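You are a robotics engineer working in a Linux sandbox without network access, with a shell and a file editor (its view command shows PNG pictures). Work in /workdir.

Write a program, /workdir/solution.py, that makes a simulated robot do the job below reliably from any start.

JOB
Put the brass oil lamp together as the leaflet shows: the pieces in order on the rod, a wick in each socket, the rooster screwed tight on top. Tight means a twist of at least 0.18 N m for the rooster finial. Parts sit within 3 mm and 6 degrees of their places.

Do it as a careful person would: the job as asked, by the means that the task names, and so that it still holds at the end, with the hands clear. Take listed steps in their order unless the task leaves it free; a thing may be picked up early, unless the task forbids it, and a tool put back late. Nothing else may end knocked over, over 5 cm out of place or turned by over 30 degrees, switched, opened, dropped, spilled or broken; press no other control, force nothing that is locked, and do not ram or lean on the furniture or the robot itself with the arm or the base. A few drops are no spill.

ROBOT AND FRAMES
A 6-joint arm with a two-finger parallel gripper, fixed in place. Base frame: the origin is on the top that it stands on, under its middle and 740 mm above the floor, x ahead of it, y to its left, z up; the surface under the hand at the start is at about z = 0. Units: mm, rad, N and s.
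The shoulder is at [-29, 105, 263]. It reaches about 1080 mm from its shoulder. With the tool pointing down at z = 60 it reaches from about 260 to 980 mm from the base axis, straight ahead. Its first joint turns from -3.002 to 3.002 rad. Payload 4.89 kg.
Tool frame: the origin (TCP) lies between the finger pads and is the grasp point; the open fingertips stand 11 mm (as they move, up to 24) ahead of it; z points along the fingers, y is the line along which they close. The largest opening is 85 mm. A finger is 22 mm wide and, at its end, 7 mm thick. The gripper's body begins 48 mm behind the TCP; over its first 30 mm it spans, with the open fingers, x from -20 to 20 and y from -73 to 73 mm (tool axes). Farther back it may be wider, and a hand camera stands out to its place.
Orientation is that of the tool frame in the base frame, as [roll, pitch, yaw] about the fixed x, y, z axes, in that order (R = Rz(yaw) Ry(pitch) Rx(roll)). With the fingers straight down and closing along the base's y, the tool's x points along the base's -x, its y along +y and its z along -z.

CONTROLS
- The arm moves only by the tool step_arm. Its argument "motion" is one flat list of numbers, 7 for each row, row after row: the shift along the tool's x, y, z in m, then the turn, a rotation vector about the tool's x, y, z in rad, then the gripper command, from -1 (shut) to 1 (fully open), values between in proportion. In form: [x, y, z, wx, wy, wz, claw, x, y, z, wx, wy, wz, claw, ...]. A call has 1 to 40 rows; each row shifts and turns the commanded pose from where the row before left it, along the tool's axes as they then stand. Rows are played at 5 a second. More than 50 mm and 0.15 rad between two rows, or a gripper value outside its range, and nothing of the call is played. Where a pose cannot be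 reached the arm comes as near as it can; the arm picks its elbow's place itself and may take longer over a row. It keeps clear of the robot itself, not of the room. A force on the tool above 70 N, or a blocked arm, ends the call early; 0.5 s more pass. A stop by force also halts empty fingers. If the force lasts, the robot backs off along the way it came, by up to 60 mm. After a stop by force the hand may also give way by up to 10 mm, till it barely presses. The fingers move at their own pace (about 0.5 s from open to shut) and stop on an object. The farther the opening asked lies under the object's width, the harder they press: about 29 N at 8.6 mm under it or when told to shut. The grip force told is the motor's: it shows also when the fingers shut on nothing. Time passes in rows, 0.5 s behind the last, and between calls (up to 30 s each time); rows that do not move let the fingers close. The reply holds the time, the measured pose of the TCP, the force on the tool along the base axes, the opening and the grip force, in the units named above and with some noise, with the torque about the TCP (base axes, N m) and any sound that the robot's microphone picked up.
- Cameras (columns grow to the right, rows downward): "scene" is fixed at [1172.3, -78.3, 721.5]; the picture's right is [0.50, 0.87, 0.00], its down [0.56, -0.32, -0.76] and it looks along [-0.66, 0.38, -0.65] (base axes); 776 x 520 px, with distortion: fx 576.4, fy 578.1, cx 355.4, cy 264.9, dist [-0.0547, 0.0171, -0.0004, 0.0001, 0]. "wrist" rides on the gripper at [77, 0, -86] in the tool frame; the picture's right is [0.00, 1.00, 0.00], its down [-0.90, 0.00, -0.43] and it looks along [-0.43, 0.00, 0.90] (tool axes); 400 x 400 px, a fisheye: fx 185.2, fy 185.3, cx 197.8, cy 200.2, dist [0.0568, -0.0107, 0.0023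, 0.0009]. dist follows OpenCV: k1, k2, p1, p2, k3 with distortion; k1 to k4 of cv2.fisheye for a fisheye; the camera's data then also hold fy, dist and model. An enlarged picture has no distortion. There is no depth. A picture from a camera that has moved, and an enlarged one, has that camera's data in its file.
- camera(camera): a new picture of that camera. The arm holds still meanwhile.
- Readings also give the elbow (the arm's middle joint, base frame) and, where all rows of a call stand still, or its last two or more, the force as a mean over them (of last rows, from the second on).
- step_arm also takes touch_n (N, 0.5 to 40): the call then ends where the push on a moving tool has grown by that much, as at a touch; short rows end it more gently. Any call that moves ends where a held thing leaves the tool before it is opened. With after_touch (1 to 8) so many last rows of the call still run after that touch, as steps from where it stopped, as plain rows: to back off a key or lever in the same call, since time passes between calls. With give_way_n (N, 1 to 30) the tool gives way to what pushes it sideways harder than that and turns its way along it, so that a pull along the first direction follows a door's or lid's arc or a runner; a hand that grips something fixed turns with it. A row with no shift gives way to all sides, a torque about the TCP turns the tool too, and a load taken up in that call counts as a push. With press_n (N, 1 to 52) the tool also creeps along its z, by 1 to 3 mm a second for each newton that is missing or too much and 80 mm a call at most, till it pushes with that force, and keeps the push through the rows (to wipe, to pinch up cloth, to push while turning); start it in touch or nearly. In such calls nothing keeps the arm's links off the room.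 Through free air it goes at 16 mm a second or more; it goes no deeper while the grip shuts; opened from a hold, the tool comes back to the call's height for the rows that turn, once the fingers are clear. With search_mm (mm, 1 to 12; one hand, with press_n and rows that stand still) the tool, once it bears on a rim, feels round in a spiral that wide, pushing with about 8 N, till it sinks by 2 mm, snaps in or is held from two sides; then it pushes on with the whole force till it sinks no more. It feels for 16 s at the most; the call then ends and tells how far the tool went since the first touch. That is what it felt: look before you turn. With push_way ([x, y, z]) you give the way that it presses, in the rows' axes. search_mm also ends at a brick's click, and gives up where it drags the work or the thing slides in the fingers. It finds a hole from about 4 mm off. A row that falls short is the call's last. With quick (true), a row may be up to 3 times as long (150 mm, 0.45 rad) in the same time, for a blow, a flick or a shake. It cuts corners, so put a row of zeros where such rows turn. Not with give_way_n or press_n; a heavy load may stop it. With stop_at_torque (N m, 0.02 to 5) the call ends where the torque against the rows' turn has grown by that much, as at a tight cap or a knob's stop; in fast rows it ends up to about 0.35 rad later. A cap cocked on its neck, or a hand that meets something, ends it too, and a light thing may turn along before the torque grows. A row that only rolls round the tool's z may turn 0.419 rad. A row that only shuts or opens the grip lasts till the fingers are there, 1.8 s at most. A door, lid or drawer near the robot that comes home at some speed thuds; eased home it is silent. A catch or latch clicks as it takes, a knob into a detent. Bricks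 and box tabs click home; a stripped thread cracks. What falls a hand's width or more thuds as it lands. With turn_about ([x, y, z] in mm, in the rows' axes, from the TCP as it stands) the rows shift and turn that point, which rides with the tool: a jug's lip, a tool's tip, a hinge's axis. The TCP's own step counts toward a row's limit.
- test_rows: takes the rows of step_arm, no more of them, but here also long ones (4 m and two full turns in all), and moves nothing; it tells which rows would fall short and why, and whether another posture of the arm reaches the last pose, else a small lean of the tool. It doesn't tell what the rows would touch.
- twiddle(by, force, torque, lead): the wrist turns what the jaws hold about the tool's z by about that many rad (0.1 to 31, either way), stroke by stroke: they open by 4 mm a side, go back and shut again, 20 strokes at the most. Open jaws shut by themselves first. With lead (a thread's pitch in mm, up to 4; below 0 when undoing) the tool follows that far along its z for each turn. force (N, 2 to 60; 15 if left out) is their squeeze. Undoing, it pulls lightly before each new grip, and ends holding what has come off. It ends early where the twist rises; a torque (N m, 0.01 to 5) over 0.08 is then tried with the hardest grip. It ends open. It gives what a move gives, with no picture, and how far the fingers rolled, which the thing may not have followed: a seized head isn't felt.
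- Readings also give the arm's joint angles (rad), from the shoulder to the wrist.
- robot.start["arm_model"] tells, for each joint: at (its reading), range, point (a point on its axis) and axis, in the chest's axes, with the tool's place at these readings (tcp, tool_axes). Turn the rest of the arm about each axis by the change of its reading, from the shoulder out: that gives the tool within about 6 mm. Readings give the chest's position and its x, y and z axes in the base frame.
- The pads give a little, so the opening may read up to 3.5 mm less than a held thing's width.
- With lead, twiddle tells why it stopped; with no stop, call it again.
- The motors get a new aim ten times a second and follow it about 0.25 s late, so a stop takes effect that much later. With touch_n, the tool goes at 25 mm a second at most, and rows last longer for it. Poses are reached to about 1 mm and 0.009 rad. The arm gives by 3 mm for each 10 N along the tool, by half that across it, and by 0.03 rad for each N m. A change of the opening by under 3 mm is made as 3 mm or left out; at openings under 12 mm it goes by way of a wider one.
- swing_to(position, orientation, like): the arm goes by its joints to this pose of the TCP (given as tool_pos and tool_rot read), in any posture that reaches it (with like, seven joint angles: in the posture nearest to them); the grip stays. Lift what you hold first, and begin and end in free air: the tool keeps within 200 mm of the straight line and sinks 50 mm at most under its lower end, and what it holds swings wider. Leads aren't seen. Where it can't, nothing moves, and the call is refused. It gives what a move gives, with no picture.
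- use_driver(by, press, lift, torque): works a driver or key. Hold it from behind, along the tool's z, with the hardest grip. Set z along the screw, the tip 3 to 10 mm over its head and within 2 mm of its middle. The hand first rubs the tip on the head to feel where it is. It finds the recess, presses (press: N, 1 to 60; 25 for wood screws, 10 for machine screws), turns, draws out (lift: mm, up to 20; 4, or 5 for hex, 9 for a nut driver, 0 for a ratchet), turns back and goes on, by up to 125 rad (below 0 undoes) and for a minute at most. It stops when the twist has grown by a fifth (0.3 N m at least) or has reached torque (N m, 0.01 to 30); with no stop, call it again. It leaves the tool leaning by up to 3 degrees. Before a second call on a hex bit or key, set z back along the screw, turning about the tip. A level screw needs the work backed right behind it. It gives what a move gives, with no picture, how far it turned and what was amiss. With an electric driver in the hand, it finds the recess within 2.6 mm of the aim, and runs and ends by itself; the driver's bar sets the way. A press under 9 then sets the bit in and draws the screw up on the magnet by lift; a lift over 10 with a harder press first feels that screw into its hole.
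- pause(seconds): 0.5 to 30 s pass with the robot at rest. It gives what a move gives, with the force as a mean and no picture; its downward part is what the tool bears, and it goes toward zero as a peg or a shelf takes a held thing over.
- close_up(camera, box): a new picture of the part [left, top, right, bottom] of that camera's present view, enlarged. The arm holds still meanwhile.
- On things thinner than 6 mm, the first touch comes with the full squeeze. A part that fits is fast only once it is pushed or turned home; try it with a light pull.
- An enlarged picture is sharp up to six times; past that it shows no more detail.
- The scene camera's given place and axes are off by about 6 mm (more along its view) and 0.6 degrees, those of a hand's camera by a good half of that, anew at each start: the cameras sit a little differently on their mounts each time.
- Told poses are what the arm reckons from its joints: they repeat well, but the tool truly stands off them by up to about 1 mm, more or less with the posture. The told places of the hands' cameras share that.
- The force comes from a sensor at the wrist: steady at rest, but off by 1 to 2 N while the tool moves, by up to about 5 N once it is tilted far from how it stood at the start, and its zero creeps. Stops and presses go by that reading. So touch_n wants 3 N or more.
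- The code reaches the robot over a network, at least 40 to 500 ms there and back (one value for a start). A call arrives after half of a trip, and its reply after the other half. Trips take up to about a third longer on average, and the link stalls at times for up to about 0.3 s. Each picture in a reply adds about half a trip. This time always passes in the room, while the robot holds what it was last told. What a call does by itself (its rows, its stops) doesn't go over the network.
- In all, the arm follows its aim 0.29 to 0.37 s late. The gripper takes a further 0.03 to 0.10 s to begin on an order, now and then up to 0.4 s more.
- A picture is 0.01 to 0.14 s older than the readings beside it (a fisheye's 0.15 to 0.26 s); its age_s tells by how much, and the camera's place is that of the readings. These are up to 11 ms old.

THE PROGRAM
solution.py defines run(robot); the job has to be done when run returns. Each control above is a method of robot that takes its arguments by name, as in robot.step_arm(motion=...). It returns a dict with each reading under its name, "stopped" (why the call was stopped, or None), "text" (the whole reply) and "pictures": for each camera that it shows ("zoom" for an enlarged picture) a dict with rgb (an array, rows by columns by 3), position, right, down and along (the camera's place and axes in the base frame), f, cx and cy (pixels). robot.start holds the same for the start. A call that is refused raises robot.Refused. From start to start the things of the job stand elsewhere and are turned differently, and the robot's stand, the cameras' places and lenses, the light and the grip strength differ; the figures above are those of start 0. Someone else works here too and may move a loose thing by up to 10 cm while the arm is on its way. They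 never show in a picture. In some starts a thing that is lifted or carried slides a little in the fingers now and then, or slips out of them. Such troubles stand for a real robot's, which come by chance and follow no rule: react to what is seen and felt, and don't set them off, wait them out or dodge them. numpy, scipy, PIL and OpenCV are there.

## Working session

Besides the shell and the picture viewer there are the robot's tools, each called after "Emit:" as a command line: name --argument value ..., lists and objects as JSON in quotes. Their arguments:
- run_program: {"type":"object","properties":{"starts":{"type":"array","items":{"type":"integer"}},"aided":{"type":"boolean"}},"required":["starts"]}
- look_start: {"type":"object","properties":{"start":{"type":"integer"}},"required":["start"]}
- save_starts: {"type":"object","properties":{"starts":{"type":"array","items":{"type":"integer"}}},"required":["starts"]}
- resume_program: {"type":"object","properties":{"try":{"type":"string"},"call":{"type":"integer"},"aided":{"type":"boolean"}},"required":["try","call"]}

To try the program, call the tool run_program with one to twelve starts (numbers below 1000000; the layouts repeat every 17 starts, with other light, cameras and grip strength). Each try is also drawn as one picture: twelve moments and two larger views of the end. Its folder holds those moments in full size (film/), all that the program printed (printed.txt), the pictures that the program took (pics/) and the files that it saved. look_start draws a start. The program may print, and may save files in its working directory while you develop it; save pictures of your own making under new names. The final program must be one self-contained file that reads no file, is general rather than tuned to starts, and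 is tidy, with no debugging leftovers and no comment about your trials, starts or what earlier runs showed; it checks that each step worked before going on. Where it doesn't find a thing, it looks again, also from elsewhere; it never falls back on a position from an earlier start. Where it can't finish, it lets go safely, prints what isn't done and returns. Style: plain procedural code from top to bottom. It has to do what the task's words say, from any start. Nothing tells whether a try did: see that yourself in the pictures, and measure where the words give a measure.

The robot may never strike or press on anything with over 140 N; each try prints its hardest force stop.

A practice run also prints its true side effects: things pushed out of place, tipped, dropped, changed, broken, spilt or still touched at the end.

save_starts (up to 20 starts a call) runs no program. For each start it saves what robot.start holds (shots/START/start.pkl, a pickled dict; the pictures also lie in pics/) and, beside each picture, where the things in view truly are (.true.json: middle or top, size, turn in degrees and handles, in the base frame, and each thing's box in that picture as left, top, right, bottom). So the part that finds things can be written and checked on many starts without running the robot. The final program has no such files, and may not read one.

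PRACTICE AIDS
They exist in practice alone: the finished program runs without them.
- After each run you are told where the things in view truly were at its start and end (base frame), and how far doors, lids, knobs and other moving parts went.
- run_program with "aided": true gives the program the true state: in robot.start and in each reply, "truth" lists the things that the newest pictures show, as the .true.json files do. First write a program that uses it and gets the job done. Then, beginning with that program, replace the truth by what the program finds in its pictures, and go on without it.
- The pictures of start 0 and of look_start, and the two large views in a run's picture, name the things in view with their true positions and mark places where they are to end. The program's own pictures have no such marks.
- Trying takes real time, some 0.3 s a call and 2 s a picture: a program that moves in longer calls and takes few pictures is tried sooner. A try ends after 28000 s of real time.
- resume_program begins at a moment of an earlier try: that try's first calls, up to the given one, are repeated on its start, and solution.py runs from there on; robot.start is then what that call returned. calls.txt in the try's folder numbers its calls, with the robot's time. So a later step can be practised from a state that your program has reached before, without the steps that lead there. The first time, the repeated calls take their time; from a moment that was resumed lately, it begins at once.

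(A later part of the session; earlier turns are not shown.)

```bash
cd /workdir; cat src/g_look.py src/h_pick.py
```

```text
# ---------------------------------------------------------------- looking round

def robot_mask(pic):
    """Where arm, hand and load may hide the room in a scene picture."""
    middles, radii, _ = robot_balls(here()[None], job.width, load_balls())
    mask = np.zeros(pic['brass'].shape, np.uint8)
    for middle, radius, pixel in zip(middles[0], radii, np.clip(project(pic, middles[0]), -4000, 4000)):
        cv2.circle(mask, (int(pixel[0]), int(pixel[1])), int((1.2 * radius + 14) * pixels_per_mm(pic, middle)), 1, -1)
    return mask > 0


def contours(mask):
    """The outlines of a mask's patches, the largest first."""
    found = cv2.findContours(mask.astype(np.uint8), cv2.RETR_EXTERNAL, cv2.CHAIN_APPROX_NONE)[0]
    return sorted(found, key=cv2.contourArea, reverse=True)


def filled(pic, contour):
    return cv2.drawContours(np.zeros(pic['brass'].shape, np.uint8), [contour], 0, 1, -1)


def map_room():
    """Take a scene picture, and note from it where wall, leaflet and wick rack are."""
    job.scene = prepared(job.robot.camera(camera='scene')['pictures']['scene'])
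    job.scene['position'] = job.scene['position'] + job.scene_shift
    pic, free = job.scene, ~robot_mask(job.scene)
    pic['brass'] &= free
    pale = cv2.morphologyEx((pic['pale'] & free).astype(np.uint8), cv2.MORPH_OPEN, disc(2))
    steps = np.arange(-MAP_SPAN, MAP_SPAN, MAP_CELL) + MAP_CELL / 2
    cells = np.stack(np.meshgrid(steps, steps, [0.0], indexing='ij'), -1)[:, :, 0]
    for contour in contours(pale)[:1]:
        job.wall = cv2.morphologyEx(job.wall | sample(filled(pic, contour), project(pic, cells)), cv2.MORPH_CLOSE, disc(12))
        outside, inside = (cv2.distanceTransform(mask, cv2.DIST_L2, 5) for mask in (1 - job.wall, job.wall))
        job.wall_gap = MAP_CELL * (outside - inside) - 15
    rack = []
    for contour in contours(pic['wood'] & free)[:6]:
        box = cv2.minAreaRect(on_plane(pic, contour[:, 0], 7)[:, :2].astype(np.float32))
        if 20 < min(box[1]) < 90 and max(box[1]) < 230:
            corners = np.roll(cv2.boxPoints(box), int(box[1][0] < box[1][1]), 0)
            ends = (corners[0] + corners[1]) / 2, (corners[2] + corners[3]) / 2
            rack += [(x, y, min(box[1]) / 2 + 3, 14) for x, y in np.linspace(*ends, 10)[1:-1]]
            rack += [(x, y, 3, 14) for x, y in corners]
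    job.rack = rack or job.rack


def scene_aim():
    return on_plane(job.scene, np.array([job.scene['cx'], job.scene['cy']]), 0)


def park():
    """Take the arm out of the scene camera's view, high above everything."""
    now = here()
    bearings = np.clip(azimuth_of(scene_aim()[:2] - BASE_AXIS) + np.arange(-1.5, 1.6, 0.3), -1.5, 2.0)
    poses = np.array([np.r_[BASE_AXIS + far * heading(bearing)[:2], 400, bearing + np.pi, now[4]]
                      for far in (380, 520) for bearing in bearings])
    middles, radii, _ = robot_balls(poses, job.width, load_balls())
    off_middle = np.linalg.norm(project(job.scene, middles) - [job.scene['cx'], job.scene['cy']], axis=2)
    sizes = (radii / np.linalg.norm(middles - job.scene['position'], axis=2)) ** 2
    cost = (sizes * np.exp(-(off_middle / 240) ** 2)).sum(1) + 1e-5 * np.linalg.norm(poses[:, :3] - now[:3], axis=1)
    cost[gaps(poses, job.width, obstacles()).min(1) < 0] = np.inf
    roomy = wall_gap(middles).min(1) > 150
    travel(poses[np.argmin(cost + ~roomy)])


def calibrate_wrist():
    """Correct the hand camera's place by the finger pads, whose own place is known."""
    pads = SimpleNamespace(solid=[], lines=pad_lines(job.width))
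    pic = close_up('wrist', np.vstack(placed(pads.lines, job.place, job.axes)), 6)
    points, normals, _ = zip(*visible_edges(pic, pads, job.place, job.axes))
    points, normals = np.vstack(points)[::2], np.vstack(normals)[::2]
    sight = (job.place - pic['position']) / np.linalg.norm(job.place - pic['position'])
    steps = np.arange(-9, 9.1, 0.4)
    shifts = np.stack(np.meshgrid(steps, steps, steps[::5]), -1).reshape(-1, 3)
    shifts = shifts @ [pic['right'], np.cross(sight, pic['right']), sight]
    pixels = project(pic, points + shifts[:, None])
    change = np.linalg.norm(sample(pic['smooth'], pixels + 1.5 * normals)
                            - sample(pic['smooth'], pixels - 1.5 * normals), axis=2)
    shift = shifts[(change / (change + 25)).mean(1).argmax()]
    place, axes, share = fit(pic, pads, job.place + shift, job.axes, freedom_of(3 * np.eye(3), [0.01 * sight]), 1.0)
    if share < 0.5:
        return False
    back = axes.T @ job.axes
    job.wrist_place = back @ (job.wrist_place - job.axes.T @ (place - job.place))
    job.wrist_axes = back @ job.wrist_axes
    return True


def evidence_of(pic):
    return (pic['brass'] - 0.6 * pic['bare'] - 0.4 * (pic['bare'] | pic['pale'] | pic['wood'])).astype(np.float32)


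def patches_on_table(pic, brass):
    """The brass patches that stand on the table within reach, each as mask and middle."""
    patches = []
    for contour in contours(brass)[:60]:
        middle = on_plane(pic, contour[:, 0].mean(0), 12)
        scale, mask = pixels_per_mm(pic, middle), filled(pic, contour)
        around = (cv2.dilate(mask, disc(2 + 2 * scale)) > 0) & ~pic['brass']
        if (mask.sum() > 45 * scale ** 2 and np.linalg.norm(middle[:2]) < 1250 and wall_gap(middle) > -15
                and pic['bare'][around].sum() > 0.35 * around.sum()):
            patches.append((mask, middle))
    return patches


def on_table(kind):
    return freedom_of([[4, 0, 0], [0, 4, 0], [0, 0, 0.5]], [0.2 * UP] if kind.period else [])


def recognise(pic, evidence, mask):
    """The thing that best explains a brass patch, and how well it does so, from 0 to 1."""
    pixels = np.argwhere(mask)[:, ::-1]
    scale = pixels_per_mm(pic, on_plane(pic, pixels.mean(0), 12))
    span = np.ptp(pixels, axis=0).max() / scale / 2 + 4
    whole = in_picture(pic, pixels, 2).all()
    tries = []
    for kind in [job.lamp_kind, *job.loose_kinds]:
        for rest in kind.rests:
            matches = []
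            round_so = not kind.period and abs(rest[2, 2]) > 0.99
            for yaw in [0] if round_so else np.arange(0, kind.period or 2 * np.pi, FIFTH / 5):
                axes = turned(yaw * UP) @ rest
                points = kind.points @ axes.T
                middle = points.mean(0)
                place = on_plane(pic, pixels.mean(0), middle[2] - points[:, 2].min()) - middle
                if whole and np.ptp(project(pic, place + points), axis=0).max() > 4 * span * scale:
                    break
                matches.append((*match(pic, evidence, kind, place, axes, span), kind, axes))
            tries += sorted(matches, key=lambda found: -found[0])[:1]
    best, best_worth = None, 0.0
    for _, agreement, place, kind, axes in sorted(tries, key=lambda found: -found[0])[:5]:
        place, axes, share = fit(pic, kind, place, axes, on_table(kind))
        thing = make_thing(kind, place, axes)
        covered = silhouette(pic, thing.parts)[mask > 0].mean()
        worth = share * max(agreement, 0) ** 0.5 * covered ** 0.15
        if worth > best_worth:
            best, best_worth = thing, worth
    return best, best_worth


def as_before(thing):
    """The lamp looks the same after a fifth of a turn: keep the numbering of its sockets."""
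    if thing.kind is not job.lamp_kind or not thing.kind.period:
        return thing
    job.lamp_yaw += wrap(azimuth_of(thing.axes[:, 0]) - job.lamp_yaw, FIFTH)
    return make_thing(thing.kind, thing.place, turned(job.lamp_yaw * UP))


def take_stock(pic):
    """Bring the list of things up to date from a close-up."""
    evidence, found = evidence_of(pic), []
    scale = pixels_per_mm(pic, on_plane(pic, np.array(pic['brass'].shape[::-1]) / 2, 0))
    brass = cv2.morphologyEx(pic['brass'].astype(np.uint8), cv2.MORPH_CLOSE, disc(2 * scale))
    if pic['camera'] == 'scene':
        brass[robot_mask(pic)] = 0
    for _ in range(20):
        patches = patches_on_table(pic, cv2.morphologyEx(brass, cv2.MORPH_OPEN, disc(1.5 * scale)))
        if not patches:
            break
        mask = patches[0][0]
        thing, worth = recognise(pic, evidence, mask)
        if worth > 0.3:
            mask = cv2.dilate(silhouette(pic, thing.parts), disc(2 * scale))
            if in_picture(pic, project(pic, np.vstack(thing.parts))).mean() > 0.85:
                found.append(as_before(thing))
        brass[mask > 0], evidence[mask > 0] = 0, 0
    forget_vanished(pic)
    job.things = found + [old for old in job.things if not any(
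        np.linalg.norm(old.middle - new.middle) < 25 or old.kind is new.kind is not WICK for new in found)]


def forget_vanished(pic):
    """Drop the things from the list in whose place the picture shows the bare table."""
    for thing in list(job.things):
        mask = silhouette(pic, thing.parts) > 0
        if in_picture(pic, project(pic, thing.middle), 2) and mask.any() and pic['bare'][mask].mean() > 0.6:
            job.things = [other for other in job.things if other is not thing]


def survey():
    """Find the things on the table with the scene camera."""
    park()
    map_room()
    forget_vanished(job.scene)
    patches = patches_on_table(job.scene, job.scene['brass'])
    while patches:
        pic = close_up('scene', patches[0][1][None], 100)
        take_stock(pic)
        outlines = [on_plane(job.scene, np.argwhere(mask)[:, ::-1], 12) for mask, _ in patches[1:]]
        patches = [patch for patch, points in zip(patches[1:], outlines)
                   if not in_picture(pic, project(pic, points), 25).all()]


# ---------------------------------------------------------------- finding and taking

def known(kind):
    return [thing for thing in job.things if thing.kind is kind]


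def lamp():
    return find(job.lamp_kind)


def look_from_above(spot):
    """Look down on a spot of the table with the hand camera, if the arm can get there."""
    tilt = here()[4] if job.held else 0.3
    sight = np.array([77.0, 0.0, -86.0])
    options = [[pose_with(sight, spot + 60 * heading(azimuth) + 360 * UP, azimuth, tilt)] for azimuth in AZIMUTHS]
    if merits(options, job.width, obstacles()).max() > 10:
        travel(choose(options, job.width, obstacles(), 'look')[0])
        take_stock(close_up('wrist', spot[None], 200))


def find(kind):
    """The nearest thing of a kind.  If none is known, look for it with the one camera and then the other."""
    if not known(kind):
        survey()
    if not known(kind):
        steps = np.arange(-1100, 1101, 220.0)
        spots = [np.array([x, y, 0.0]) for x in steps for y in steps if 250 < np.hypot(x, y) < 1150]
        for spot in sorted(spots, key=lambda spot: np.linalg.norm(spot - scene_aim()))[:16]:
            if not known(kind) and wall_gap(spot) > 0:
                look_from_above(spot)
    if not known(kind):
        raise Trouble(f'no {kind.name} is to be seen')
    return min(known(kind), key=lambda thing: np.linalg.norm(thing.place[:2] - job.place[:2]))


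def inspect(kind, options_for, opening, purpose):
    """Go over a thing and look until it is where it was thought to be.  Gives it and the best poses for it."""
    for _ in range(6):
        thing = find(kind)
        travel(choose(options_for(thing), opening, obstacles(thing), purpose)[0], opening)
        take_stock(close_up('wrist', thing.middle[None], 110))
        seen = [new for new in known(kind) if new is not thing and np.linalg.norm(new.middle - thing.middle) < 12]
        job.things = [other for other in job.things if other is not thing]
        if seen:
            return seen[0], choose(options_for(seen[0]), opening, obstacles(seen[0]), purpose)
    raise Trouble(f'the hand camera does not find the {kind.name}')


def check_place(thing, slack=3.0):
    """A thing as a close look with the hand camera shows it, and how clearly it does."""
    pic = close_up('wrist', np.vstack(thing.parts), 6 + slack)
    freedom = freedom_of(2 * np.eye(3), [0.05 * UP] if thing.kind.period else [])
    place, axes, share = fit(pic, thing.kind, thing.place, thing.axes, freedom, slack)
    return make_thing(thing.kind, place, axes), share


def check_held():
    """Look how the thing sits between the fingers now."""
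    held = job.held
    if job.width < job.held_width - 4:
        job.held = None
        raise Trouble(f'the {held.kind.name} is no longer between the fingers')
    pic = close_up('wrist', np.vstack(placed(held.parts, job.place, job.axes)), 8)
    x, y, z = job.axes.T
    freedom = freedom_of([3 * x, 0.5 * y, 3 * z], [0.02 * x, 0.1 * y, 0.02 * z])
    start = job.place + job.axes @ held.place, job.axes @ held.axes
    place, axes, share = max((fit(pic, held.kind, *start, freedom, slack) for slack in (1.5, 6)), key=lambda f: f[2])
    if share < 0.3:
        raise Trouble(f'the {held.kind.name} does not sit in the fingers as it should')
    job.held = make_thing(held.kind, job.axes.T @ (place - job.place), job.axes.T @ axes)


def grasp(thing, poses, width, opening):
    """From over a thing, go down to the last of the poses, take hold of it and lift it a little."""
    name, point = thing.kind.name, pad_corner(width)
    travel(poses[0], opening)
    slide(poses[-3], touch_n=TOUCH)
    bias = None if job.reply['stopped'] else settle(poses[-1], point, poses[-2, :3] - poses[-1, :3], touch_n=TOUCH)
    seen, share = (thing, 0.0) if bias is None else check_place(thing)
    job.things = [other for other in job.things if other is not thing]
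    if share < 0.35:
        slide(poses[0])
        raise Trouble(f'the {name} is not between the open fingers')
    goal = shifted(poses[-1], seen.place - thing.place)
    if np.linalg.norm(seen.place - thing.place) > 0.7:
        slide(goal + bias, touch_n=TOUCH)
    place, axes = job.axes.T @ (seen.place - job.place), job.axes.T @ seen.axes
    grip(SHUT)
    if abs(job.width - width + 1) > 4:
        grip(opening)
        slide(poses[0])
        raise Trouble(f'the fingers closed to {job.width:.0f} mm on the {name}')
    place[1] = 0.0
    job.held, job.held_width = make_thing(thing.kind, place, axes), job.width
    slide(shifted(goal, 22 * UP), step=8)
    check_held()


def grip_poses(thing, azimuth, tilt):
    """Poses from high over an upright thing down to its grip, with the pads' low corners by its axis."""
    width, height = thing.kind.grip
    pose = pose_with(pad_corner(width) - [2, 0, 0], thing.place + height * UP, azimuth, tilt)
    return [shifted(pose, rise * UP) for rise in RISES]


def pick_up(kind, tilts):
    width = kind.grip[0]
    opening = width + 16
    thing, poses = inspect(kind, lambda seen: [grip_poses(seen, azimuth, tilt) for tilt in tilts for azimuth in AZIMUTHS],
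                           opening, f'take the {kind.name}')
    grasp(thing, poses, width, opening)


def upright_pose(place, azimuth):
    """The pose in which the held thing stands upright on a place."""
    axis = job.held.axes[:, 2]
    return pose_with(job.held.place, place, azimuth, np.arctan2(-axis[0], -axis[2]))


def let_go(back=45.0):
    """Open the fingers a little and draw them back along their length."""
    grip(job.width + 12)
    job.held = None
    slide(shifted(here(), -back * job.axes[:, 2]), step=12)
```

```bash
cd /workdir; cat src/i_build.py src/z_run.py exp/dev.py exp/r1.py t3.py; ls runs/010_start16 | head -80; cat runs/010_start16/trace.txt | tail -70
```

```text
# ---------------------------------------------------------------- building the lamp

def set_lamp(place, axes, parts=()):
    """Note where the lamp stands, and what has been added to it."""
    old, job.lamp_yaw = job.lamp_kind, azimuth_of(axes[:, 0])
    if parts:
        period = FIFTH if LARGE_DISH in job.mounted else 0.0
        job.lamp_kind = make_kind('lamp', old.solid + list(parts), period=period)
    job.things = [thing for thing in job.things if thing.kind is not old] + [make_thing(job.lamp_kind, place, axes)]


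def seat_height(pieces):
    return FOOT.height + sum(piece.height for piece in pieces)


def locate_lamp():
    """Look at the foot with the hand camera, and correct the scene camera by what that shows."""
    before, surveyed = lamp(), list(job.things)
    seen, _ = inspect(FOOT, lambda foot: [[np.r_[foot.place + 30 * heading(azimuth) + 290 * UP, azimuth, 0.2]]
                                          for azimuth in AZIMUTHS], FULL_OPENING, 'look at the foot')
    shift = (seen.place - before.place) * [1, 1, 0]
    if np.linalg.norm(shift) < 35:
        job.scene_shift = job.scene_shift + shift
        job.rack = [(x + shift[0], y + shift[1], radius, top) for x, y, radius, top in job.rack]
        job.things = [make_thing(thing.kind, thing.place + shift, thing.axes) if any(thing is old for old in surveyed)
                      else thing for thing in job.things]


def sight_rod(guess, low, high):
    """An upright plane through the hand camera and the dark rod, as its level normal and offset, or None."""
    pic = close_up('wrist', guess + np.outer([low, high], UP), 18)
    toward = (guess - pic['position']) * [1, 1, 0]
    across = np.cross(UP, toward) / np.linalg.norm(toward)
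    offsets = np.arange(-240, 241) / 10
    pixels = project(pic, guess + offsets[:, None] * across + np.linspace(low, high, 40)[:, None, None] * UP)
    strip = sample(pic['smooth'], pixels).sum(2)
    slope = np.median((strip[:, 4:] - strip[:, :-4]) / (strip[:, 4:] + strip[:, :-4] + 10), 0)
    slope = np.pad(slope * in_picture(pic, pixels[:, 2:-2]).all(0), 2)
    falls, rises = (cv2.dilate(sign * slope[None], np.ones((1, 9)))[0] for sign in (-1, 1))
    score = np.minimum(falls[:-80], rises[80:]) * (strip[:, 40:-40].mean(0) < 200)
    middle = score.argmax() + 40
    if score.max() < 0.03:
        return None
    edges = []
    for sign in (-1, 1):
        near = np.clip(middle + 40 * sign + np.arange(-9, 10), 0, len(offsets) - 1)
        weight = np.maximum(sign * slope[near] - (sign * slope[near]).max() / 2, 0)
        edges.append(offsets[near] @ weight / weight.sum())
    normal = np.cross(UP, toward + np.mean(edges) * across)
    normal /= np.linalg.norm(normal)
    return normal[:2], normal @ pic['position']


def locate_rod(pose):
    """Find the rod from two sides while the held piece hovers over it in the pose."""
    guess = lamp().place * [1, 1, 0]
    high = min(ROD_TOP - 17, ROD_TOP + HOVER - 0.65 * np.abs(job.held.kind.points[:, :2]).max())
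    low = max(high - 25, seat_height(job.mounted) + 3)
    planes = []
    for side in (-1, 1):
        slide(shifted(pose, 32 * side * tool_axes(pose)[:, 1]), step=16)
        planes.append(sight_rod(guess, low, high))
    if None not in planes:
        place = np.r_[np.linalg.solve(*map(np.array, zip(*planes))), 0.0]
        if np.linalg.norm(place - guess) < 25:
            set_lamp(place, lamp().axes)
            return True
    job.things = [thing for thing in job.things if thing.kind is not job.lamp_kind]
    return False


def azimuth_at_rod(piece):
    """The side from which the hand has most room to take the held piece down the rod."""
    azimuths = AZIMUTHS
    if piece is SMALL_DISH:
        spout = tool_axes(upright_pose(np.zeros(3), 0.0)) @ job.held.axes[:, 0]
        azimuths = azimuth_of(lamp().axes[:, 0]) - azimuth_of(spout) + FIFTH * np.arange(5)
    rod = lamp().place * [1, 1, 0]
    heights = np.linspace(ROD_TOP + 45, seat_height(job.mounted), 6)
    options = [[upright_pose(rod + height * UP, azimuth) for height in heights] for azimuth in azimuths]
    others = [cylinder for cylinder in obstacles() if np.linalg.norm(cylinder[:2] - rod[:2]) > 3]
    return choose(options, job.width + 12, others, f'put the {piece.name} on the rod')[0, 3]


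def thread_on(piece):
    """Bring the held piece over the rod and a little way down it.  Gives the pose there and the arm's bias."""
    for _ in range(5):
        azimuth = azimuth_at_rod(piece)
        hover = upright_pose(lamp().place * [1, 1, 0] + (ROD_TOP + HOVER) * UP, azimuth)
        travel(shifted(hover, 30 * UP))
        check_held()
        if not locate_rod(upright_pose(lamp().place * [1, 1, 0] + (ROD_TOP + HOVER) * UP, azimuth)):
            slide(shifted(here(), 30 * UP))
            continue
        check_held()
        mouth = upright_pose(lamp().place + (ROD_TOP + 3) * UP, azimuth)
        bias = settle(mouth, job.held.place, 16 * UP, touch_n=TOUCH)
        if bias is not None and slide(shifted(mouth, -14 * UP) + bias, step=2.5, touch_n=TOUCH):
            return shifted(mouth, -14 * UP) + bias
        slide(shifted(here(), 20 * UP), step=8)
    raise Trouble(f'the {piece.name} does not go over the rod')


def mount(piece):
    """Take a piece from the table and set it down on the others on the rod."""
    pick_up(piece, (0.66, 0.75))
    pose = thread_on(piece)
    seat = seat_height(job.mounted)
    goal = shifted(pose, (seat - (ROD_TOP - 11)) * UP)
    if goal[2] + 5 < pose[2]:
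        slide(shifted(goal, 5 * UP), step=5, touch_n=15)
    slide(shifted(goal, -1.5 * UP), step=1.5, touch_n=TOUCH)
    axes = turned(azimuth_of(job.axes @ job.held.axes[:, 0]) * UP)
    let_go()
    seen, share = check_place(make_thing(piece, lamp().place + seat * UP, axes))
    if share < 0.25 or abs(seen.place[2] - seat) > 2.5:
        raise Trouble(f'the {piece.name} is not seen in its place on the rod')
    job.mounted.append(piece)
    parts, axes = placed(piece.solid, seat * UP, np.eye(3)), lamp().axes
    if piece is LARGE_DISH:
        parts, axes = parts + five_times(WICK.points + SOCKET + seat * UP), seen.axes
    set_lamp(seen.place * [1, 1, 0], axes, parts)
    job.loose_kinds.remove(piece)


def socket_poses(index, azimuth, tilt):
    """Poses that take a wick down into a socket."""
    dish_place = lamp().place + seat_height(PIECES[:2]) * UP
    wick = make_thing(WICK, dish_place + lamp().axes @ five_times(SOCKET)[index], np.eye(3))
    return grip_poses(wick, azimuth, tilt)[1:]


def socket_options(index, tilts):
    outward = azimuth_of(lamp().axes[:, 0]) + index * FIFTH
    return [socket_poses(index, outward + turn, tilt) for tilt in tilts for turn in np.arange(-0.75, 0.8, 0.15)]


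def round_sockets(index):
    """The obstacles for a hand that works at one socket."""
    place, top = lamp().place, seat_height(PIECES[:2])
    others = [place + lamp().axes @ socket for k, socket in enumerate(five_times(SOCKET)) if k != index]
    return (obstacles(lamp()) + [(*place[:2], ROD_RADIUS + 1, ROD_TOP + 1), (*place[:2], 13, top + 27)]
            + [(x, y, 6, top + 40) for x, y, _ in others])


def locate_dish():
    """Look at the large dish from close by and note where the lamp stands."""
    height = seat_height(PIECES[:2])
    seen, share = check_place(make_thing(LARGE_DISH, lamp().place * [1, 1, 0] + height * UP, lamp().axes), 5)
    if share < 0.3:
        job.things = [thing for thing in job.things if thing.kind is not job.lamp_kind]
        return None
    set_lamp(seen.place * [1, 1, 0], seen.axes)
    return seen


def set_wick(index):
    """Take a wick from the table and stand it in a socket."""
    tilts = [tilt for tilt in (0.35, 0.5, 0.66)
             if merits(socket_options(index, [tilt]), 28, round_sockets(index)).max() > 0]
    pick_up(WICK, tilts or [0.35])
    for _ in range(4):
        tilt = upright_pose(np.zeros(3), 0.0)[4]
        azimuth = choose(socket_options(index, [tilt]), 28, round_sockets(index), 'reach the socket')[0, 3]
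        travel(socket_poses(index, azimuth, tilt)[0])
        slide(socket_poses(index, azimuth, tilt)[1])
        dish_seen = locate_dish()
        if dish_seen is None:
            continue
        check_held()
        goal = upright_pose(dish_seen.place + dish_seen.axes @ five_times(SOCKET)[index], azimuth)
        bias = settle(shifted(goal, 13 * UP), job.held.place, 14 * UP, touch_n=TOUCH)
        if bias is not None:
            slide(shifted(goal, -1.5 * UP) + bias, step=2, touch_n=TOUCH)
            if here()[2] < goal[2] + 2:
                let_go()
                return
        slide(shifted(goal, 40 * UP), step=8)
    raise Trouble('the wick does not go into its socket')


def begin(robot):
    """Set up what the program knows, from the readings and pictures of the start."""
    job.robot, job.wrist = robot, robot.start['pictures']['wrist']
    note(robot.start)
    job.aim_place, job.aim_axes, job.opening = job.place, job.axes, FULL_OPENING
    job.told_place = job.wrist_place = job.axes.T @ (job.wrist['position'] - job.place)
    job.told_axes = job.wrist_axes = job.axes.T @ camera_axes(job.wrist)
    job.things, job.rack, job.held, job.scene_shift = [], [], None, np.zeros(3)
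    job.wall = np.zeros((2 * MAP_SPAN // MAP_CELL,) * 2, np.uint8)
    job.wall_gap = np.full(job.wall.shape, 500.0)
    job.lamp_kind, job.lamp_yaw, job.mounted, job.loose_kinds = FOOT, 0.0, [], [*PIECES, WICK, ROOSTER]


import pickle, time, sys, traceback, os
np.set_printoptions(precision=2,suppress=True,linewidth=200)
def _who():
    f=sys._getframe(2); n=[]
    while f and len(n)<3:
        if f.f_code.co_name not in ('play','f','<genexpr>','<lambda>','_fit','slide'): n.append(f.f_code.co_name)
        f=f.f_back
    return '<'.join(n[:2])
class Rec:
    def __init__(s,robot): s.r=robot; s.start=robot.start; s.log=[('start',{},robot.start)]; s.Refused=robot.Refused; s.out=open('trace.txt','w')
    def say(s,*a): print(len(s.log)-1,*a,file=s.out,flush=True)
    def __getattr__(s,name):
        def f(**k):
            out=getattr(s.r,name)(**k); s.log.append((name,k,pickle.loads(pickle.dumps(out))))
            if 'tool_pos' in out:
                s.say(name,_who(),'t',out['time_s'],'n',len(k.get('motion',[]))//7,np.array(out['tool_pos']),'err',(np.array(out['tool_pos'])-job.aim_place).round(1),'F',np.array(out.get('mean force',out['contact_force'])).round(1),'T',np.array(out['wrist_torque']),'w',out['gripper_width'],out['stopped'] or '',out.get('sound',''),[l for l in out['text'].split('\n') if 'sound' in l or 'hear' in l] or '')
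            return out
        return f
    def save(s): pickle.dump(s.log,open('log.pkl','wb'))
_fit0=fit
def fit(pic,kind,place,axes,freedom,slack=3.0):
    r=_fit0(pic,kind,place,axes,freedom,slack); w=_who()
    if 'recognise' not in w:
        job.robot.say('  fit',w,getattr(kind,'name','pads'),r[0],'d',r[0]-place,'turn',(Rotation.from_matrix(r[1]@axes.T).as_rotvec()*57.3).round(1),'share',round(r[2],2))
        im=np.ascontiguousarray(pic['rgb'][...,::-1]).copy()
        for P,N,b in visible_edges(pic,kind,r[0],r[1]):
            for u,v in project(pic,P).round().astype(int): im[v,u]=(255,0,255)
        cv2.imwrite(f'fit_{len(job.robot.log)-1:04d}_{slack:g}.jpg',im[::-1,::-1])
    return r
_rec0=recognise
def recognise(pic,ev,mask):
    r=_rec0(pic,ev,mask); job.robot.say('  rec',pic['camera'],r[0] and r[0].kind.name,r[0] and r[0].middle.round(1),round(r[1],2)); return r
def checkpoint(name):
    d={k:v for k,v in vars(job).items() if k!='robot'}
    pickle.dump((d,PIECES,WICK,ROOSTER,FOOT),open(f'ck_{len(job.robot.log)-1:04d}.pkl','wb')); job.robot.say('CHECKPOINT',name)
def run(robot):
    robot=Rec(robot)
    try:
        begin(robot); map_room(); survey()
        print(calibrate_wrist(),job.wrist_place-job.told_place,Rotation.from_matrix(job.wrist_axes@job.told_axes.T).as_rotvec()*57.3)
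        locate_lamp(); print(job.scene_shift)
        for p in PIECES:
            mount(p); print('mounted',p.name,job.reply['time_s'])
            if p is LARGE_DISH:
                for k in range(5): set_wick(k); print('wick',k)
    except Trouble as e: print('TROUBLE',e)
    finally: robot.save()
import pickle,sys,time,numpy as np,cv2,json
import solution as S
from solution import *
class Fake:
    Refused=Exception
    def __init__(s,n):
        s.start=pickle.load(open(f'shots/{n}/start.pkl','rb')); s.p=np.array(s.start['tool_pos']); s.R=Rotation.from_euler('xyz',s.start['tool_rot']).as_matrix(); s.n=0
    def camera(s,camera): return dict(pictures={camera:dict(s.start['pictures'][camera])})
    def step_arm(s,motion,**k):
        for r in np.reshape(motion,(-1,7)):
            assert np.linalg.norm(r[:3])<=0.05 and np.linalg.norm(r[3:6])<=0.15
            s.p=s.p+s.R@r[:3]*1000; s.R=s.R@turned(r[3:6])
        return dict(tool_pos=s.p,tool_rot=Rotation.from_matrix(s.R).as_euler('xyz'),gripper_width=85.2,stopped=None)
    def close_up(s,camera,box):
        s.n+=1
        p=s.start['pictures'][camera]; z=776/(box[2]-box[0]); q={k:p[k] for k in('position','right','down','along')}
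        q.update(f=p['f']*z,cx=(p['cx']-box[0])*z,cy=(p['cy']-box[1])*z)
        u,v=np.meshgrid(np.arange(776.),np.arange(519.)); P=p['position']+1000*(((u-q['cx'])/q['f'])[...,None]*p['right']+((v-q['cy'])/q['f'])[...,None]*p['down']+p['along'])
        q['rgb']=cv2.remap(p['rgb'],project(p,P).astype('f4'),None,cv2.INTER_CUBIC); return dict(pictures=dict(zoom=q))
for n in map(int,sys.argv[1:] if __name__=="__main__" else []):
    r=Fake(n); t=time.time(); begin(r); map_room(); survey(); print(n,time.time()-t,r.n,here(),len(job.rack)); print([(t.kind.name,t.middle.round().tolist()) for t in job.things])
calls.txt
film
film.png
fit_0014_1.jpg
fit_0027_3.jpg
fit_0031_1.5.jpg
fit_0031_6.jpg
fit_0033_1.5.jpg
fit_0033_6.jpg
fit_0038_1.5.jpg
fit_0038_6.jpg
fit_0048_3.jpg
fit_0057_3.jpg
fit_0061_1.5.jpg
fit_0061_6.jpg
fit_0063_1.5.jpg
fit_0063_6.jpg
fit_0068_1.5.jpg
fit_0068_6.jpg
fit_0078_3.jpg
log.pkl
pics
printed.txt
solution.py
trace.txt
22 step_arm grasp<pick_up t 46.1 n 5 [358.5 457.   97.9] err [-0.1 -0.3  0.9] F [-0.3 -0.2  1.4] T [-0.04  0.07  0.  ] w 39.2   
23 step_arm settle<grasp t 48.3 n 3 [358.4 457.1  78.8] err [-0.2 -0.2  0.8] F [-0.3 -0.5  1.5] T [-0.05  0.11  0.02] w 39.2   
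24 step_arm settle<grasp t 50.1 n 3 [358.8 456.9  69.2] err [ 0.1 -0.7  0.9] F [-0.2 -0.4  1.5] T [-0.03  0.13  0.04] w 39.2   
25 step_arm settle<grasp t 51.6 n 3 [358.6 458.3  64.1] err [0.2 0.3 0.6] F [-0.  -0.4  1.5] T [-0.05  0.12  0.02] w 39.2   
26 step_arm settle<grasp t 53.2 n 3 [358.7 456.9  62.2] err [ 0.3 -0.1  0.8] F [-0.1 -0.4  1.3] T [-0.03  0.08  0.03] w 39.2   
27   fit check_place<grasp tall baluster [366.03 461.45   0.05] d [0.93 0.35 0.18] turn [0. 0. 0.] share 0.76
28 step_arm grasp<pick_up t 55.5 n 3 [359.8 457.   61.9] err [ 0.6 -0.8  0.6] F [-0.3 -0.3  1.1] T [-0.06  0.08  0.  ] w 39.2   
29 step_arm grip<grasp t 57.1 n 2 [359.8 458.   62.4] err [0.6 0.2 1.1] F [-0.  -0.8  1.8] T [-0.05  0.03 -0.02] w 22.8   
30 step_arm grasp<pick_up t 59.1 n 5 [359.3 457.6  84.7] err [-0.2 -0.1  0.6] F [-0.1 -0.5 -2. ] T [-0.03  0.06  0.  ] w 22.8   
31   fit check_held<grasp tall baluster [365.25 461.53  22.68] d [-0.69 -0.38 -0.19] turn [-0.6  0.6 -0.1] share 0.86
31   fit check_held<grasp tall baluster [365.25 461.53  22.68] d [-0.68 -0.37 -0.2 ] turn [-0.6  0.6 -0.1] share 0.87
32 step_arm travel<thread_on t 63.6 n 14 [226.3 572.5 343.8] err [0.3 0.3 0.9] F [-1.  -0.3 -1.5] T [ 0.01 -0.04 -0.02] w 22.8   
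33   fit check_held<thread_on tall baluster [228.75 580.39 281.94] d [ 0.01  0.11 -0.07] turn [ 0.   0.  -0.3] share 0.92
33   fit check_held<thread_on tall baluster [228.75 580.4  281.94] d [ 0.01  0.11 -0.07] turn [ 0.   0.  -0.3] share 0.92
34 step_arm locate_rod<thread_on t 66.2 n 5 [256.6 561.  313.4] err [ 0.5 -0.1  0.4] F [-0.9 -0.5 -1.5] T [-0.06 -0.06 -0.05] w 22.8   
36 step_arm locate_rod<thread_on t 69.2 n 7 [196.2 583.  314.3] err [ 0.3 -0.   1.3] F [-0.8 -0.7 -1.8] T [0.01 0.01 0.01] w 22.8   
38   fit check_held<thread_on tall baluster [198.83 590.55 252.24] d [-0.03 -0.04  0.  ] turn [-0.   0.  -0.1] share 0.87
38   fit check_held<thread_on tall baluster [198.83 590.55 252.24] d [-0.03 -0.04  0.  ] turn [-0.   0.  -0.1] share 0.88
39 step_arm settle<thread_on t 73.2 n 3 [226.3 571.2 321.2] err [0.2 0.4 1.2] F [-1.1 -0.5 -1.9] T [-0.05 -0.09 -0.08] w 22.8   
40 step_arm settle<thread_on t 75.0 n 3 [226.9 570.4 310.3] err [ 0.9 -0.   0.3] F [-0.8 -0.4 -1.4] T [-0.05 -0.04 -0.04] w 22.8   
41 step_arm settle<thread_on t 76.6 n 3 [226.  571.3 306.6] err [0.6 0.5 0.5] F [-0.6 -0.4 -1.2] T [-0.05  0.01  0.  ] w 22.8   
42 step_arm settle<thread_on t 78.2 n 3 [226.3 570.8 304.3] err [0.7 0.4 0.8] F [-0.5 -0.5 -1.4] T [-0.07  0.01  0.  ] w 22.8   
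43 step_arm thread_on<mount t 81.0 n 9 [226.5 570.9 290.6] err [1.  0.6 1.4] F [-0.7 -0.6 -1. ] T [-0.05 -0.01 -0.01] w 22.8   
44 step_arm mount<run t 89.8 n 39 [227.5 571.8 107.5] err [2.  1.5 1.3] F [-1.5  0.3 -0.7] T [-0.1  -0.02 -0.05] w 22.8   
45 step_arm mount<run t 91.3 n 8 [227.6 572.  107.2] err [2.1 1.7 7.5] F [-2.  -1.  -1.6] T [-0.08  0.   -0.03] w 22.8 stopped in row 3: the force on the tool changed by as much as was asked; the commanded pose now lies on the row's line, as far along as the tool got  
46 step_arm grip<let_go t 92.8 n 2 [229.1 572.5 106.8] err [ 1.5  0.5 -0.4] F [-1.5 -0.7  0.9] T [-0.04 -0.07 -0.06] w 34.4   
47 step_arm let_go<mount t 95.0 n 6 [219.7 546.7 141. ] err [ 0.   0.6 -1. ] F [-0.7 -0.4  0.8] T [-0.03 -0.03 -0.03] w 34.4   
48   fit check_place<mount tall baluster [228.34 576.17  41.31] d [-0.36 -2.03  1.31] turn [0. 0. 0.] share 0.59
49 step_arm travel<inspect t 100.0 n 16 [461.7 446.8 146.6] err [0.6 0.4 1.2] F [-0.4 -0.3  1.2] T [-0.09 -0.01 -0.05] w 62.4   
50   rec wrist flat collar [466.1 451.    6.2] 0.81
50   rec wrist rooster [358.2 749.2  12.5] 0.68
50   rec wrist wick [542.4 741.9  11.7] 0.47
51 step_arm travel<grasp t 102.5 n 3 [462.4 446.7 145.5] err [0.2 0.4 0.2] F [-0.8 -0.2  1.3] T [-0.09 -0.04 -0.05] w 62.4   
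52 step_arm grasp<pick_up t 107.2 n 5 [462.9 446.7  60.9] err [0.7 0.4 0.6] F [-0.5 -0.3  1.6] T [-0.1   0.08  0.01] w 62.4   
53 step_arm settle<grasp t 109.3 n 3 [462.6 446.4  42. ] err [0.4 0.1 0.7] F [-0.5 -0.5  1.4] T [-0.04  0.01 -0.01] w 62.4   
54 step_arm settle<grasp t 111.3 n 3 [462.7 446.4  32.2] err [1.2 0.1 0.5] F [-0.4 -0.6  1.8] T [-0.07  0.03  0.  ] w 62.4   
55 step_arm settle<grasp t 112.9 n 3 [461.6 446.2  28.1] err [ 0.8 -0.1  1. ] F [-0.7 -0.2  1.4] T [-0.08  0.01 -0.03] w 62.4   
56 step_arm settle<grasp t 114.5 n 3 [462.5 446.6  24.9] err [1.1 0.2 0.6] F [-0.7 -0.4  1.6] T [-0.05  0.04  0.01] w 62.4   
57   fit check_place<grasp flat collar [466.96 452.14  -0.19] d [0.82 1.1  0.08] turn [0. 0. 0.] share 0.86
58 step_arm grasp<pick_up t 116.8 n 3 [462.6 447.6  25.1] err [0.6 0.3 0.4] F [-0.6 -0.5  1.3] T [-0.03  0.01  0.  ] w 62.4   
59 step_arm grip<grasp t 119.0 n 2 [462.5 447.5  25.3] err [0.5 0.2 0.6] F [-0.8 -0.3  1.4] T [-0.04  0.01 -0.01] w 45.6   
60 step_arm grasp<pick_up t 121.1 n 5 [463.6 447.3  48.1] err [ 0.6 -0.1  0.8] F [-0.5 -0.5 -0.7] T [-0.02  0.01  0.  ] w 45.6   
61   fit check_held<grasp flat collar [467.55 452.23  22.64] d [-0.27 -0.07 -0.06] turn [-0.1  0.2  0. ] share 0.87
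61   fit check_held<grasp flat collar [467.55 452.22  22.64] d [-0.27 -0.09 -0.05] turn [-0.1  0.2  0. ] share 0.88
62 step_arm travel<thread_on t 125.9 n 16 [225.8 571.6 305.7] err [-0.6  1.2 -0.6] F [-0.8 -0.4 -0.8] T [0.11 0.   0.02] w 45.6   
63   fit check_held<thread_on flat collar [228.13 577.59 280.34] d [-0.04 -0.08  0.02] turn [-0.1 -0.   0. ] share 0.87
63   fit check_held<thread_on flat collar [228.13 577.6  280.34] d [-0.04 -0.08  0.01] turn [-0.1 -0.   0. ] share 0.87
64 step_arm locate_rod<thread_on t 128.4 n 5 [256.9 560.1 276. ] err [ 0.4  0.6 -0.3] F [-1.2 -0.6 -0.4] T [-0.02 -0.12 -0.07] w 45.6   
66 step_arm locate_rod<thread_on t 131.5 n 7 [196.3 583.1 275.9] err [-0.   1.7 -0.4] F [-0.7 -0.4 -0.6] T [ 0.01 -0.02  0.  ] w 45.6   
68   fit check_held<thread_on flat collar [198.67 588.95 250.23] d [ 0.05  0.14 -0.03] turn [ 0.  0. -0.] share 0.9
68   fit check_held<thread_on flat collar [198.67 588.93 250.23] d [ 0.04  0.12 -0.03] turn [ 0.  0. -0.] share 0.9
69 step_arm settle<thread_on t 135.4 n 3 [226.5 573.8 283.3] err [-0.7  1.  -0. ] F [-1.4 -0.2 -0.7] T [-0.07 -0.11 -0.1 ] w 45.6   
70 step_arm settle<thread_on t 137.2 n 3 [227.8 572.7 273.9] err [ 0.1  0.9 -0.7] F [-0.8 -0.5  0. ] T [-0.09 -0.02 -0.03] w 45.6   
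71 step_arm settle<thread_on t 138.7 n 3 [226.8 572.9 270. ] err [-0.2  1.  -0.4] F [-0.7 -0.4 -0.3] T [-0.08 -0.03 -0.04] w 45.6   
72 step_arm settle<thread_on t 140.3 n 3 [227.1 573.2 267.7] err [-0.2  1.4 -0. ] F [-0.8 -0.6 -0.4] T [-0.06 -0.03 -0.02] w 45.6   
73 step_arm thread_on<mount t 142.9 n 8 [227.6 573.1 253.5] err [0.4 1.7 0.1] F [-0.7  3.   1. ] T [-0.02 -0.04 -0.01] w 45.6   
74 step_arm mount<run t 149.9 n 30 [227.9 573.4 118.9] err [0.7 2.  0.5] F [-1.2  3.3  0.9] T [0.   0.01 0.01] w 45.6   
75 step_arm mount<run t 152.3 n 7 [228.1 573.4 113.5] err [0.9 2.  1.6] F [-1.5  2.3  1.3] T [-0.01 -0.02 -0.01] w 45.6   
76 step_arm grip<let_go t 153.9 n 2 [228.1 572.5 112.4] err [0.9 1.1 0.5] F [-0.7 -0.   1.5] T [-0.06  0.   -0.01] w 58.4   
77 step_arm let_go<mount t 156.1 n 6 [218.8 547.4 148.2] err [0.5 1.1 0.5] F [-0.6 -0.5  0.6] T [ 0.   -0.03 -0.03] w 58.4   
78   fit check_place<mount flat collar [229.99 580.    87.47] d [ 0.83  1.36 -0.53] turn [0. 0. 0.] share 0.7
79 step_arm travel<inspect t 159.9 n 11 [ 16.1 378.9 151.9] err [1.1 1.3 0.3] F [-0.4 -0.6  0.9] T [-0.07  0.12 -0.01] w 42.4   
80   rec wrist small dish [ -8.  398.1  12.2] 0.23
80   rec wrist small dish [198.5 571.4  12.1] 0.37
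80   rec wrist cone bead [175.3 300.6   9.2] 0.79
80   rec wrist waisted baluster [109.2 525.3  15.8] 0.72
80   rec wrist wick [ 58.2 599.7  11.7] 0.67
80   rec wrist wick [ 40.9 660.8  11.6] 0.72
80   rec wrist cone bead [217.  530.5   9.3] 0.32
80   rec wrist wick [211.1 462.4  11.7] 0.65
```

```bash
cd /workdir; head -30 runs/010_start16/trace.txt | cut -c1-170; ls runs/010_start16/pics | tail -8; python -c "
import json
for t in json.load(open('shots/16/pics/000_scene.true.json'))['things']: print({k:v for k,v in t.items() if k not in ('box',)})"
```

```text
2 step_arm travel<park t 4.9 n 17 [261.3 322.1 400.5] err [ 0.4 -0.4  0.5] F [-0.2 -0.2 -0. ] T [-0.03 -0.06  0.02] w 85.2   
4   rec scene lamp foot [216.7 577.5  22.4] 0.32
4   rec scene tall baluster [363.5 459.6  19.8] 0.6
4   rec scene waisted baluster [106.4 523.8  15.8] 0.91
4   rec scene small dish [ 26.1 393.2  12.1] 0.34
4   rec scene wick [324.2 616.   11.7] 0.71
4   rec scene wick [207.7 459.7  11.7] 0.72
4   rec scene wick [ 34.8 656.8  11.7] 0.83
4   rec scene wick [ 52.7 595.7  11.7] 0.79
4   rec scene flat collar [271.6 581.8   6.6] 0.07
5   rec scene large dish [  9.5 379.3  14.9] 0.62
5   rec scene waisted baluster [106.1 523.8  15.8] 0.84
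5   rec scene cone bead [175.  297.8   9.3] 0.84
5   rec scene rooster [181.7 554.9  12.4] 0.21
5   rec scene wick [208.4 459.9  11.7] 0.53
6   rec scene small dish [243.6 918.7  11.9] 0.55
6   rec scene flat collar [356.9 774.9   6.5] 0.29
7   rec scene lamp foot [224.9 577.6  22.2] 0.7
7   rec scene flat collar [463.6 450.6   6.1] 0.74
7   rec scene tall baluster [363.2 459.7  19.7] 0.76
7   rec scene ball bead [298.2 340.   12.9] 0.87
7   rec scene cone bead [175.1 297.9   9.2] 0.9
7   rec scene waisted baluster [106.1 523.8  15.8] 0.49
7   rec scene wick [207.5 459.8  11.7] 0.7
8   rec scene flat collar [463.7 450.6   6.2] 0.77
8   rec scene tall baluster [363.4 459.7  19.7] 0.76
8   rec scene flat collar [271.5 559.6   6.5] 0.29
8   rec scene ball bead [298.1 340.1  13. ] 0.7
9   rec scene small dish [243.7 918.7  11.9] 0.54
9   rec scene rooster [353.3 749.1  12.3] 0.7
086_zoom.json
086_zoom.png
087_zoom.json
087_zoom.png
100_zoom.json
100_zoom.png
102_zoom.json
102_zoom.png
{'name': 'oil lamp foot', 'centre': [230.0, 580.0, 119.0], 'size': [132.0, 132.0, 239.0], 'yaw': 46.0, 'tilt': 0, 'foot_top_z': [0.0, 239.0]}
{'name': 'tall baluster', 'centre': [367.0, 461.0, 24.0], 'size': [42.0, 42.0, 48.0], 'yaw': -143.0, 'tilt': 0, 'foot_top_z': [0.0, 48.0]}
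{'name': 'flat lamp collar', 'centre': [467.0, 452.0, 7.0], 'size': [46.0, 46.0, 13.0], 'yaw': -169.0, 'tilt': 0, 'foot_top_z': [0.0, 13.0]}
{'name': 'large oil dish', 'centre': [16.0, 379.0, 14.0], 'size': [142.0, 139.0, 27.0], 'yaw': 25.0, 'tilt': 0, 'foot_top_z': [0.0, 27.0]}
{'name': 'ball bead', 'centre': [301.0, 342.0, 13.0], 'size': [34.0, 34.0, 26.0], 'yaw': -28.0, 'tilt': 0, 'foot_top_z': [0.0, 26.0]}
{'name': 'waisted baluster', 'centre': [112.0, 527.0, 16.0], 'size': [32.0, 32.0, 32.0], 'yaw': -75.0, 'tilt': 0, 'foot_top_z': [0.0, 32.0]}
{'name': 'small oil dish', 'centre': [255.0, 922.0, 12.0], 'size': [91.0, 89.0, 23.0], 'yaw': 140.0, 'tilt': 0, 'foot_top_z': [0.0, 23.0]}
{'name': 'cone bead', 'centre': [178.0, 301.0, 10.0], 'size': [36.0, 36.0, 20.0], 'yaw': 31.0, 'tilt': 0, 'foot_top_z': [0.0, 20.0]}
{'name': 'lamp wick', 'centre': [60.0, 599.0, 18.0], 'size': [12.0, 12.0, 36.0], 'yaw': 139.0, 'tilt': 0, 'foot_top_z': [0.0, 36.0]}
{'name': 'lamp wick', 'centre': [42.0, 660.0, 18.0], 'size': [12.0, 12.0, 36.0], 'yaw': 46.0, 'tilt': 0, 'foot_top_z': [0.0, 36.0]}
{'name': 'lamp wick', 'centre': [212.0, 463.0, 18.0], 'size': [12.0, 12.0, 36.0], 'yaw': 33.0, 'tilt': 0, 'foot_top_z': [0.0, 36.0]}
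{'name': 'lamp wick', 'centre': [329.0, 618.0, 18.0], 'size': [12.0, 12.0, 36.0], 'yaw': -159.0, 'tilt': 0, 'foot_top_z': [0.0, 36.0]}
{'name': 'lamp wick', 'centre': [541.0, 739.0, 18.0], 'size': [12.0, 12.0, 36.0], 'yaw': -142.0, 'tilt': 0, 'foot_top_z': [0.0, 36.0]}
{'name': 'rooster finial', 'centre': [363.0, 766.0, 10.0], 'size': [53.0, 26.0, 64.0], 'yaw': 176.0, 'tilt': 99, 'foot_top_z': [-9.0, 28.0]}
{'name': 'lamp leaflet', 'centre': [-258.0, 496.0, 133.0], 'size': [420.0, 193.0, 265.0], 'yaw': 39.0, 'tilt': 0, 'foot_top_z': [0.0, 265.0]}
```

```bash
cd /workdir; cat mont.py; python -c "
import pickle,cv2,numpy as np
L=pickle.load(open('runs/010_start16/log.pkl','rb'))
p=L[80][2]['pictures']['zoom']; print(L[80][1])
cv2.imwrite('v/a.png',cv2.resize(p['rgb'][::-1,::-1,::-1],None,fx=2,fy=2))"
```

```text
import cv2,numpy as np,sys,glob
def mont(files,out,cols=3,size=None,crop=None):
    ims=[cv2.imread(x) if isinstance(x,str) else x for x in files]
    if crop: ims=[i[crop[1]:crop[3],crop[0]:crop[2]] for i in ims]
    if size is None: size=(ims[0].shape[1],ims[0].shape[0])
    res=[]
    for i in ims:
        s=min(size[0]/i.shape[1],size[1]/i.shape[0])
        j=cv2.resize(i,(int(i.shape[1]*s),int(i.shape[0]*s)),interpolation=cv2.INTER_AREA if s<1 else cv2.INTER_CUBIC)
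        c=np.zeros((size[1],size[0],3),np.uint8); c[:j.shape[0],:j.shape[1]]=j; res.append(c)
    while len(res)%cols: res.append(np.zeros_like(res[0]))
    cv2.imwrite(out,np.vstack([np.hstack(res[i:i+cols]) for i in range(0,len(res),cols)]))
{'camera': 'wrist', 'box': [98, 17, 298, 217]}
```

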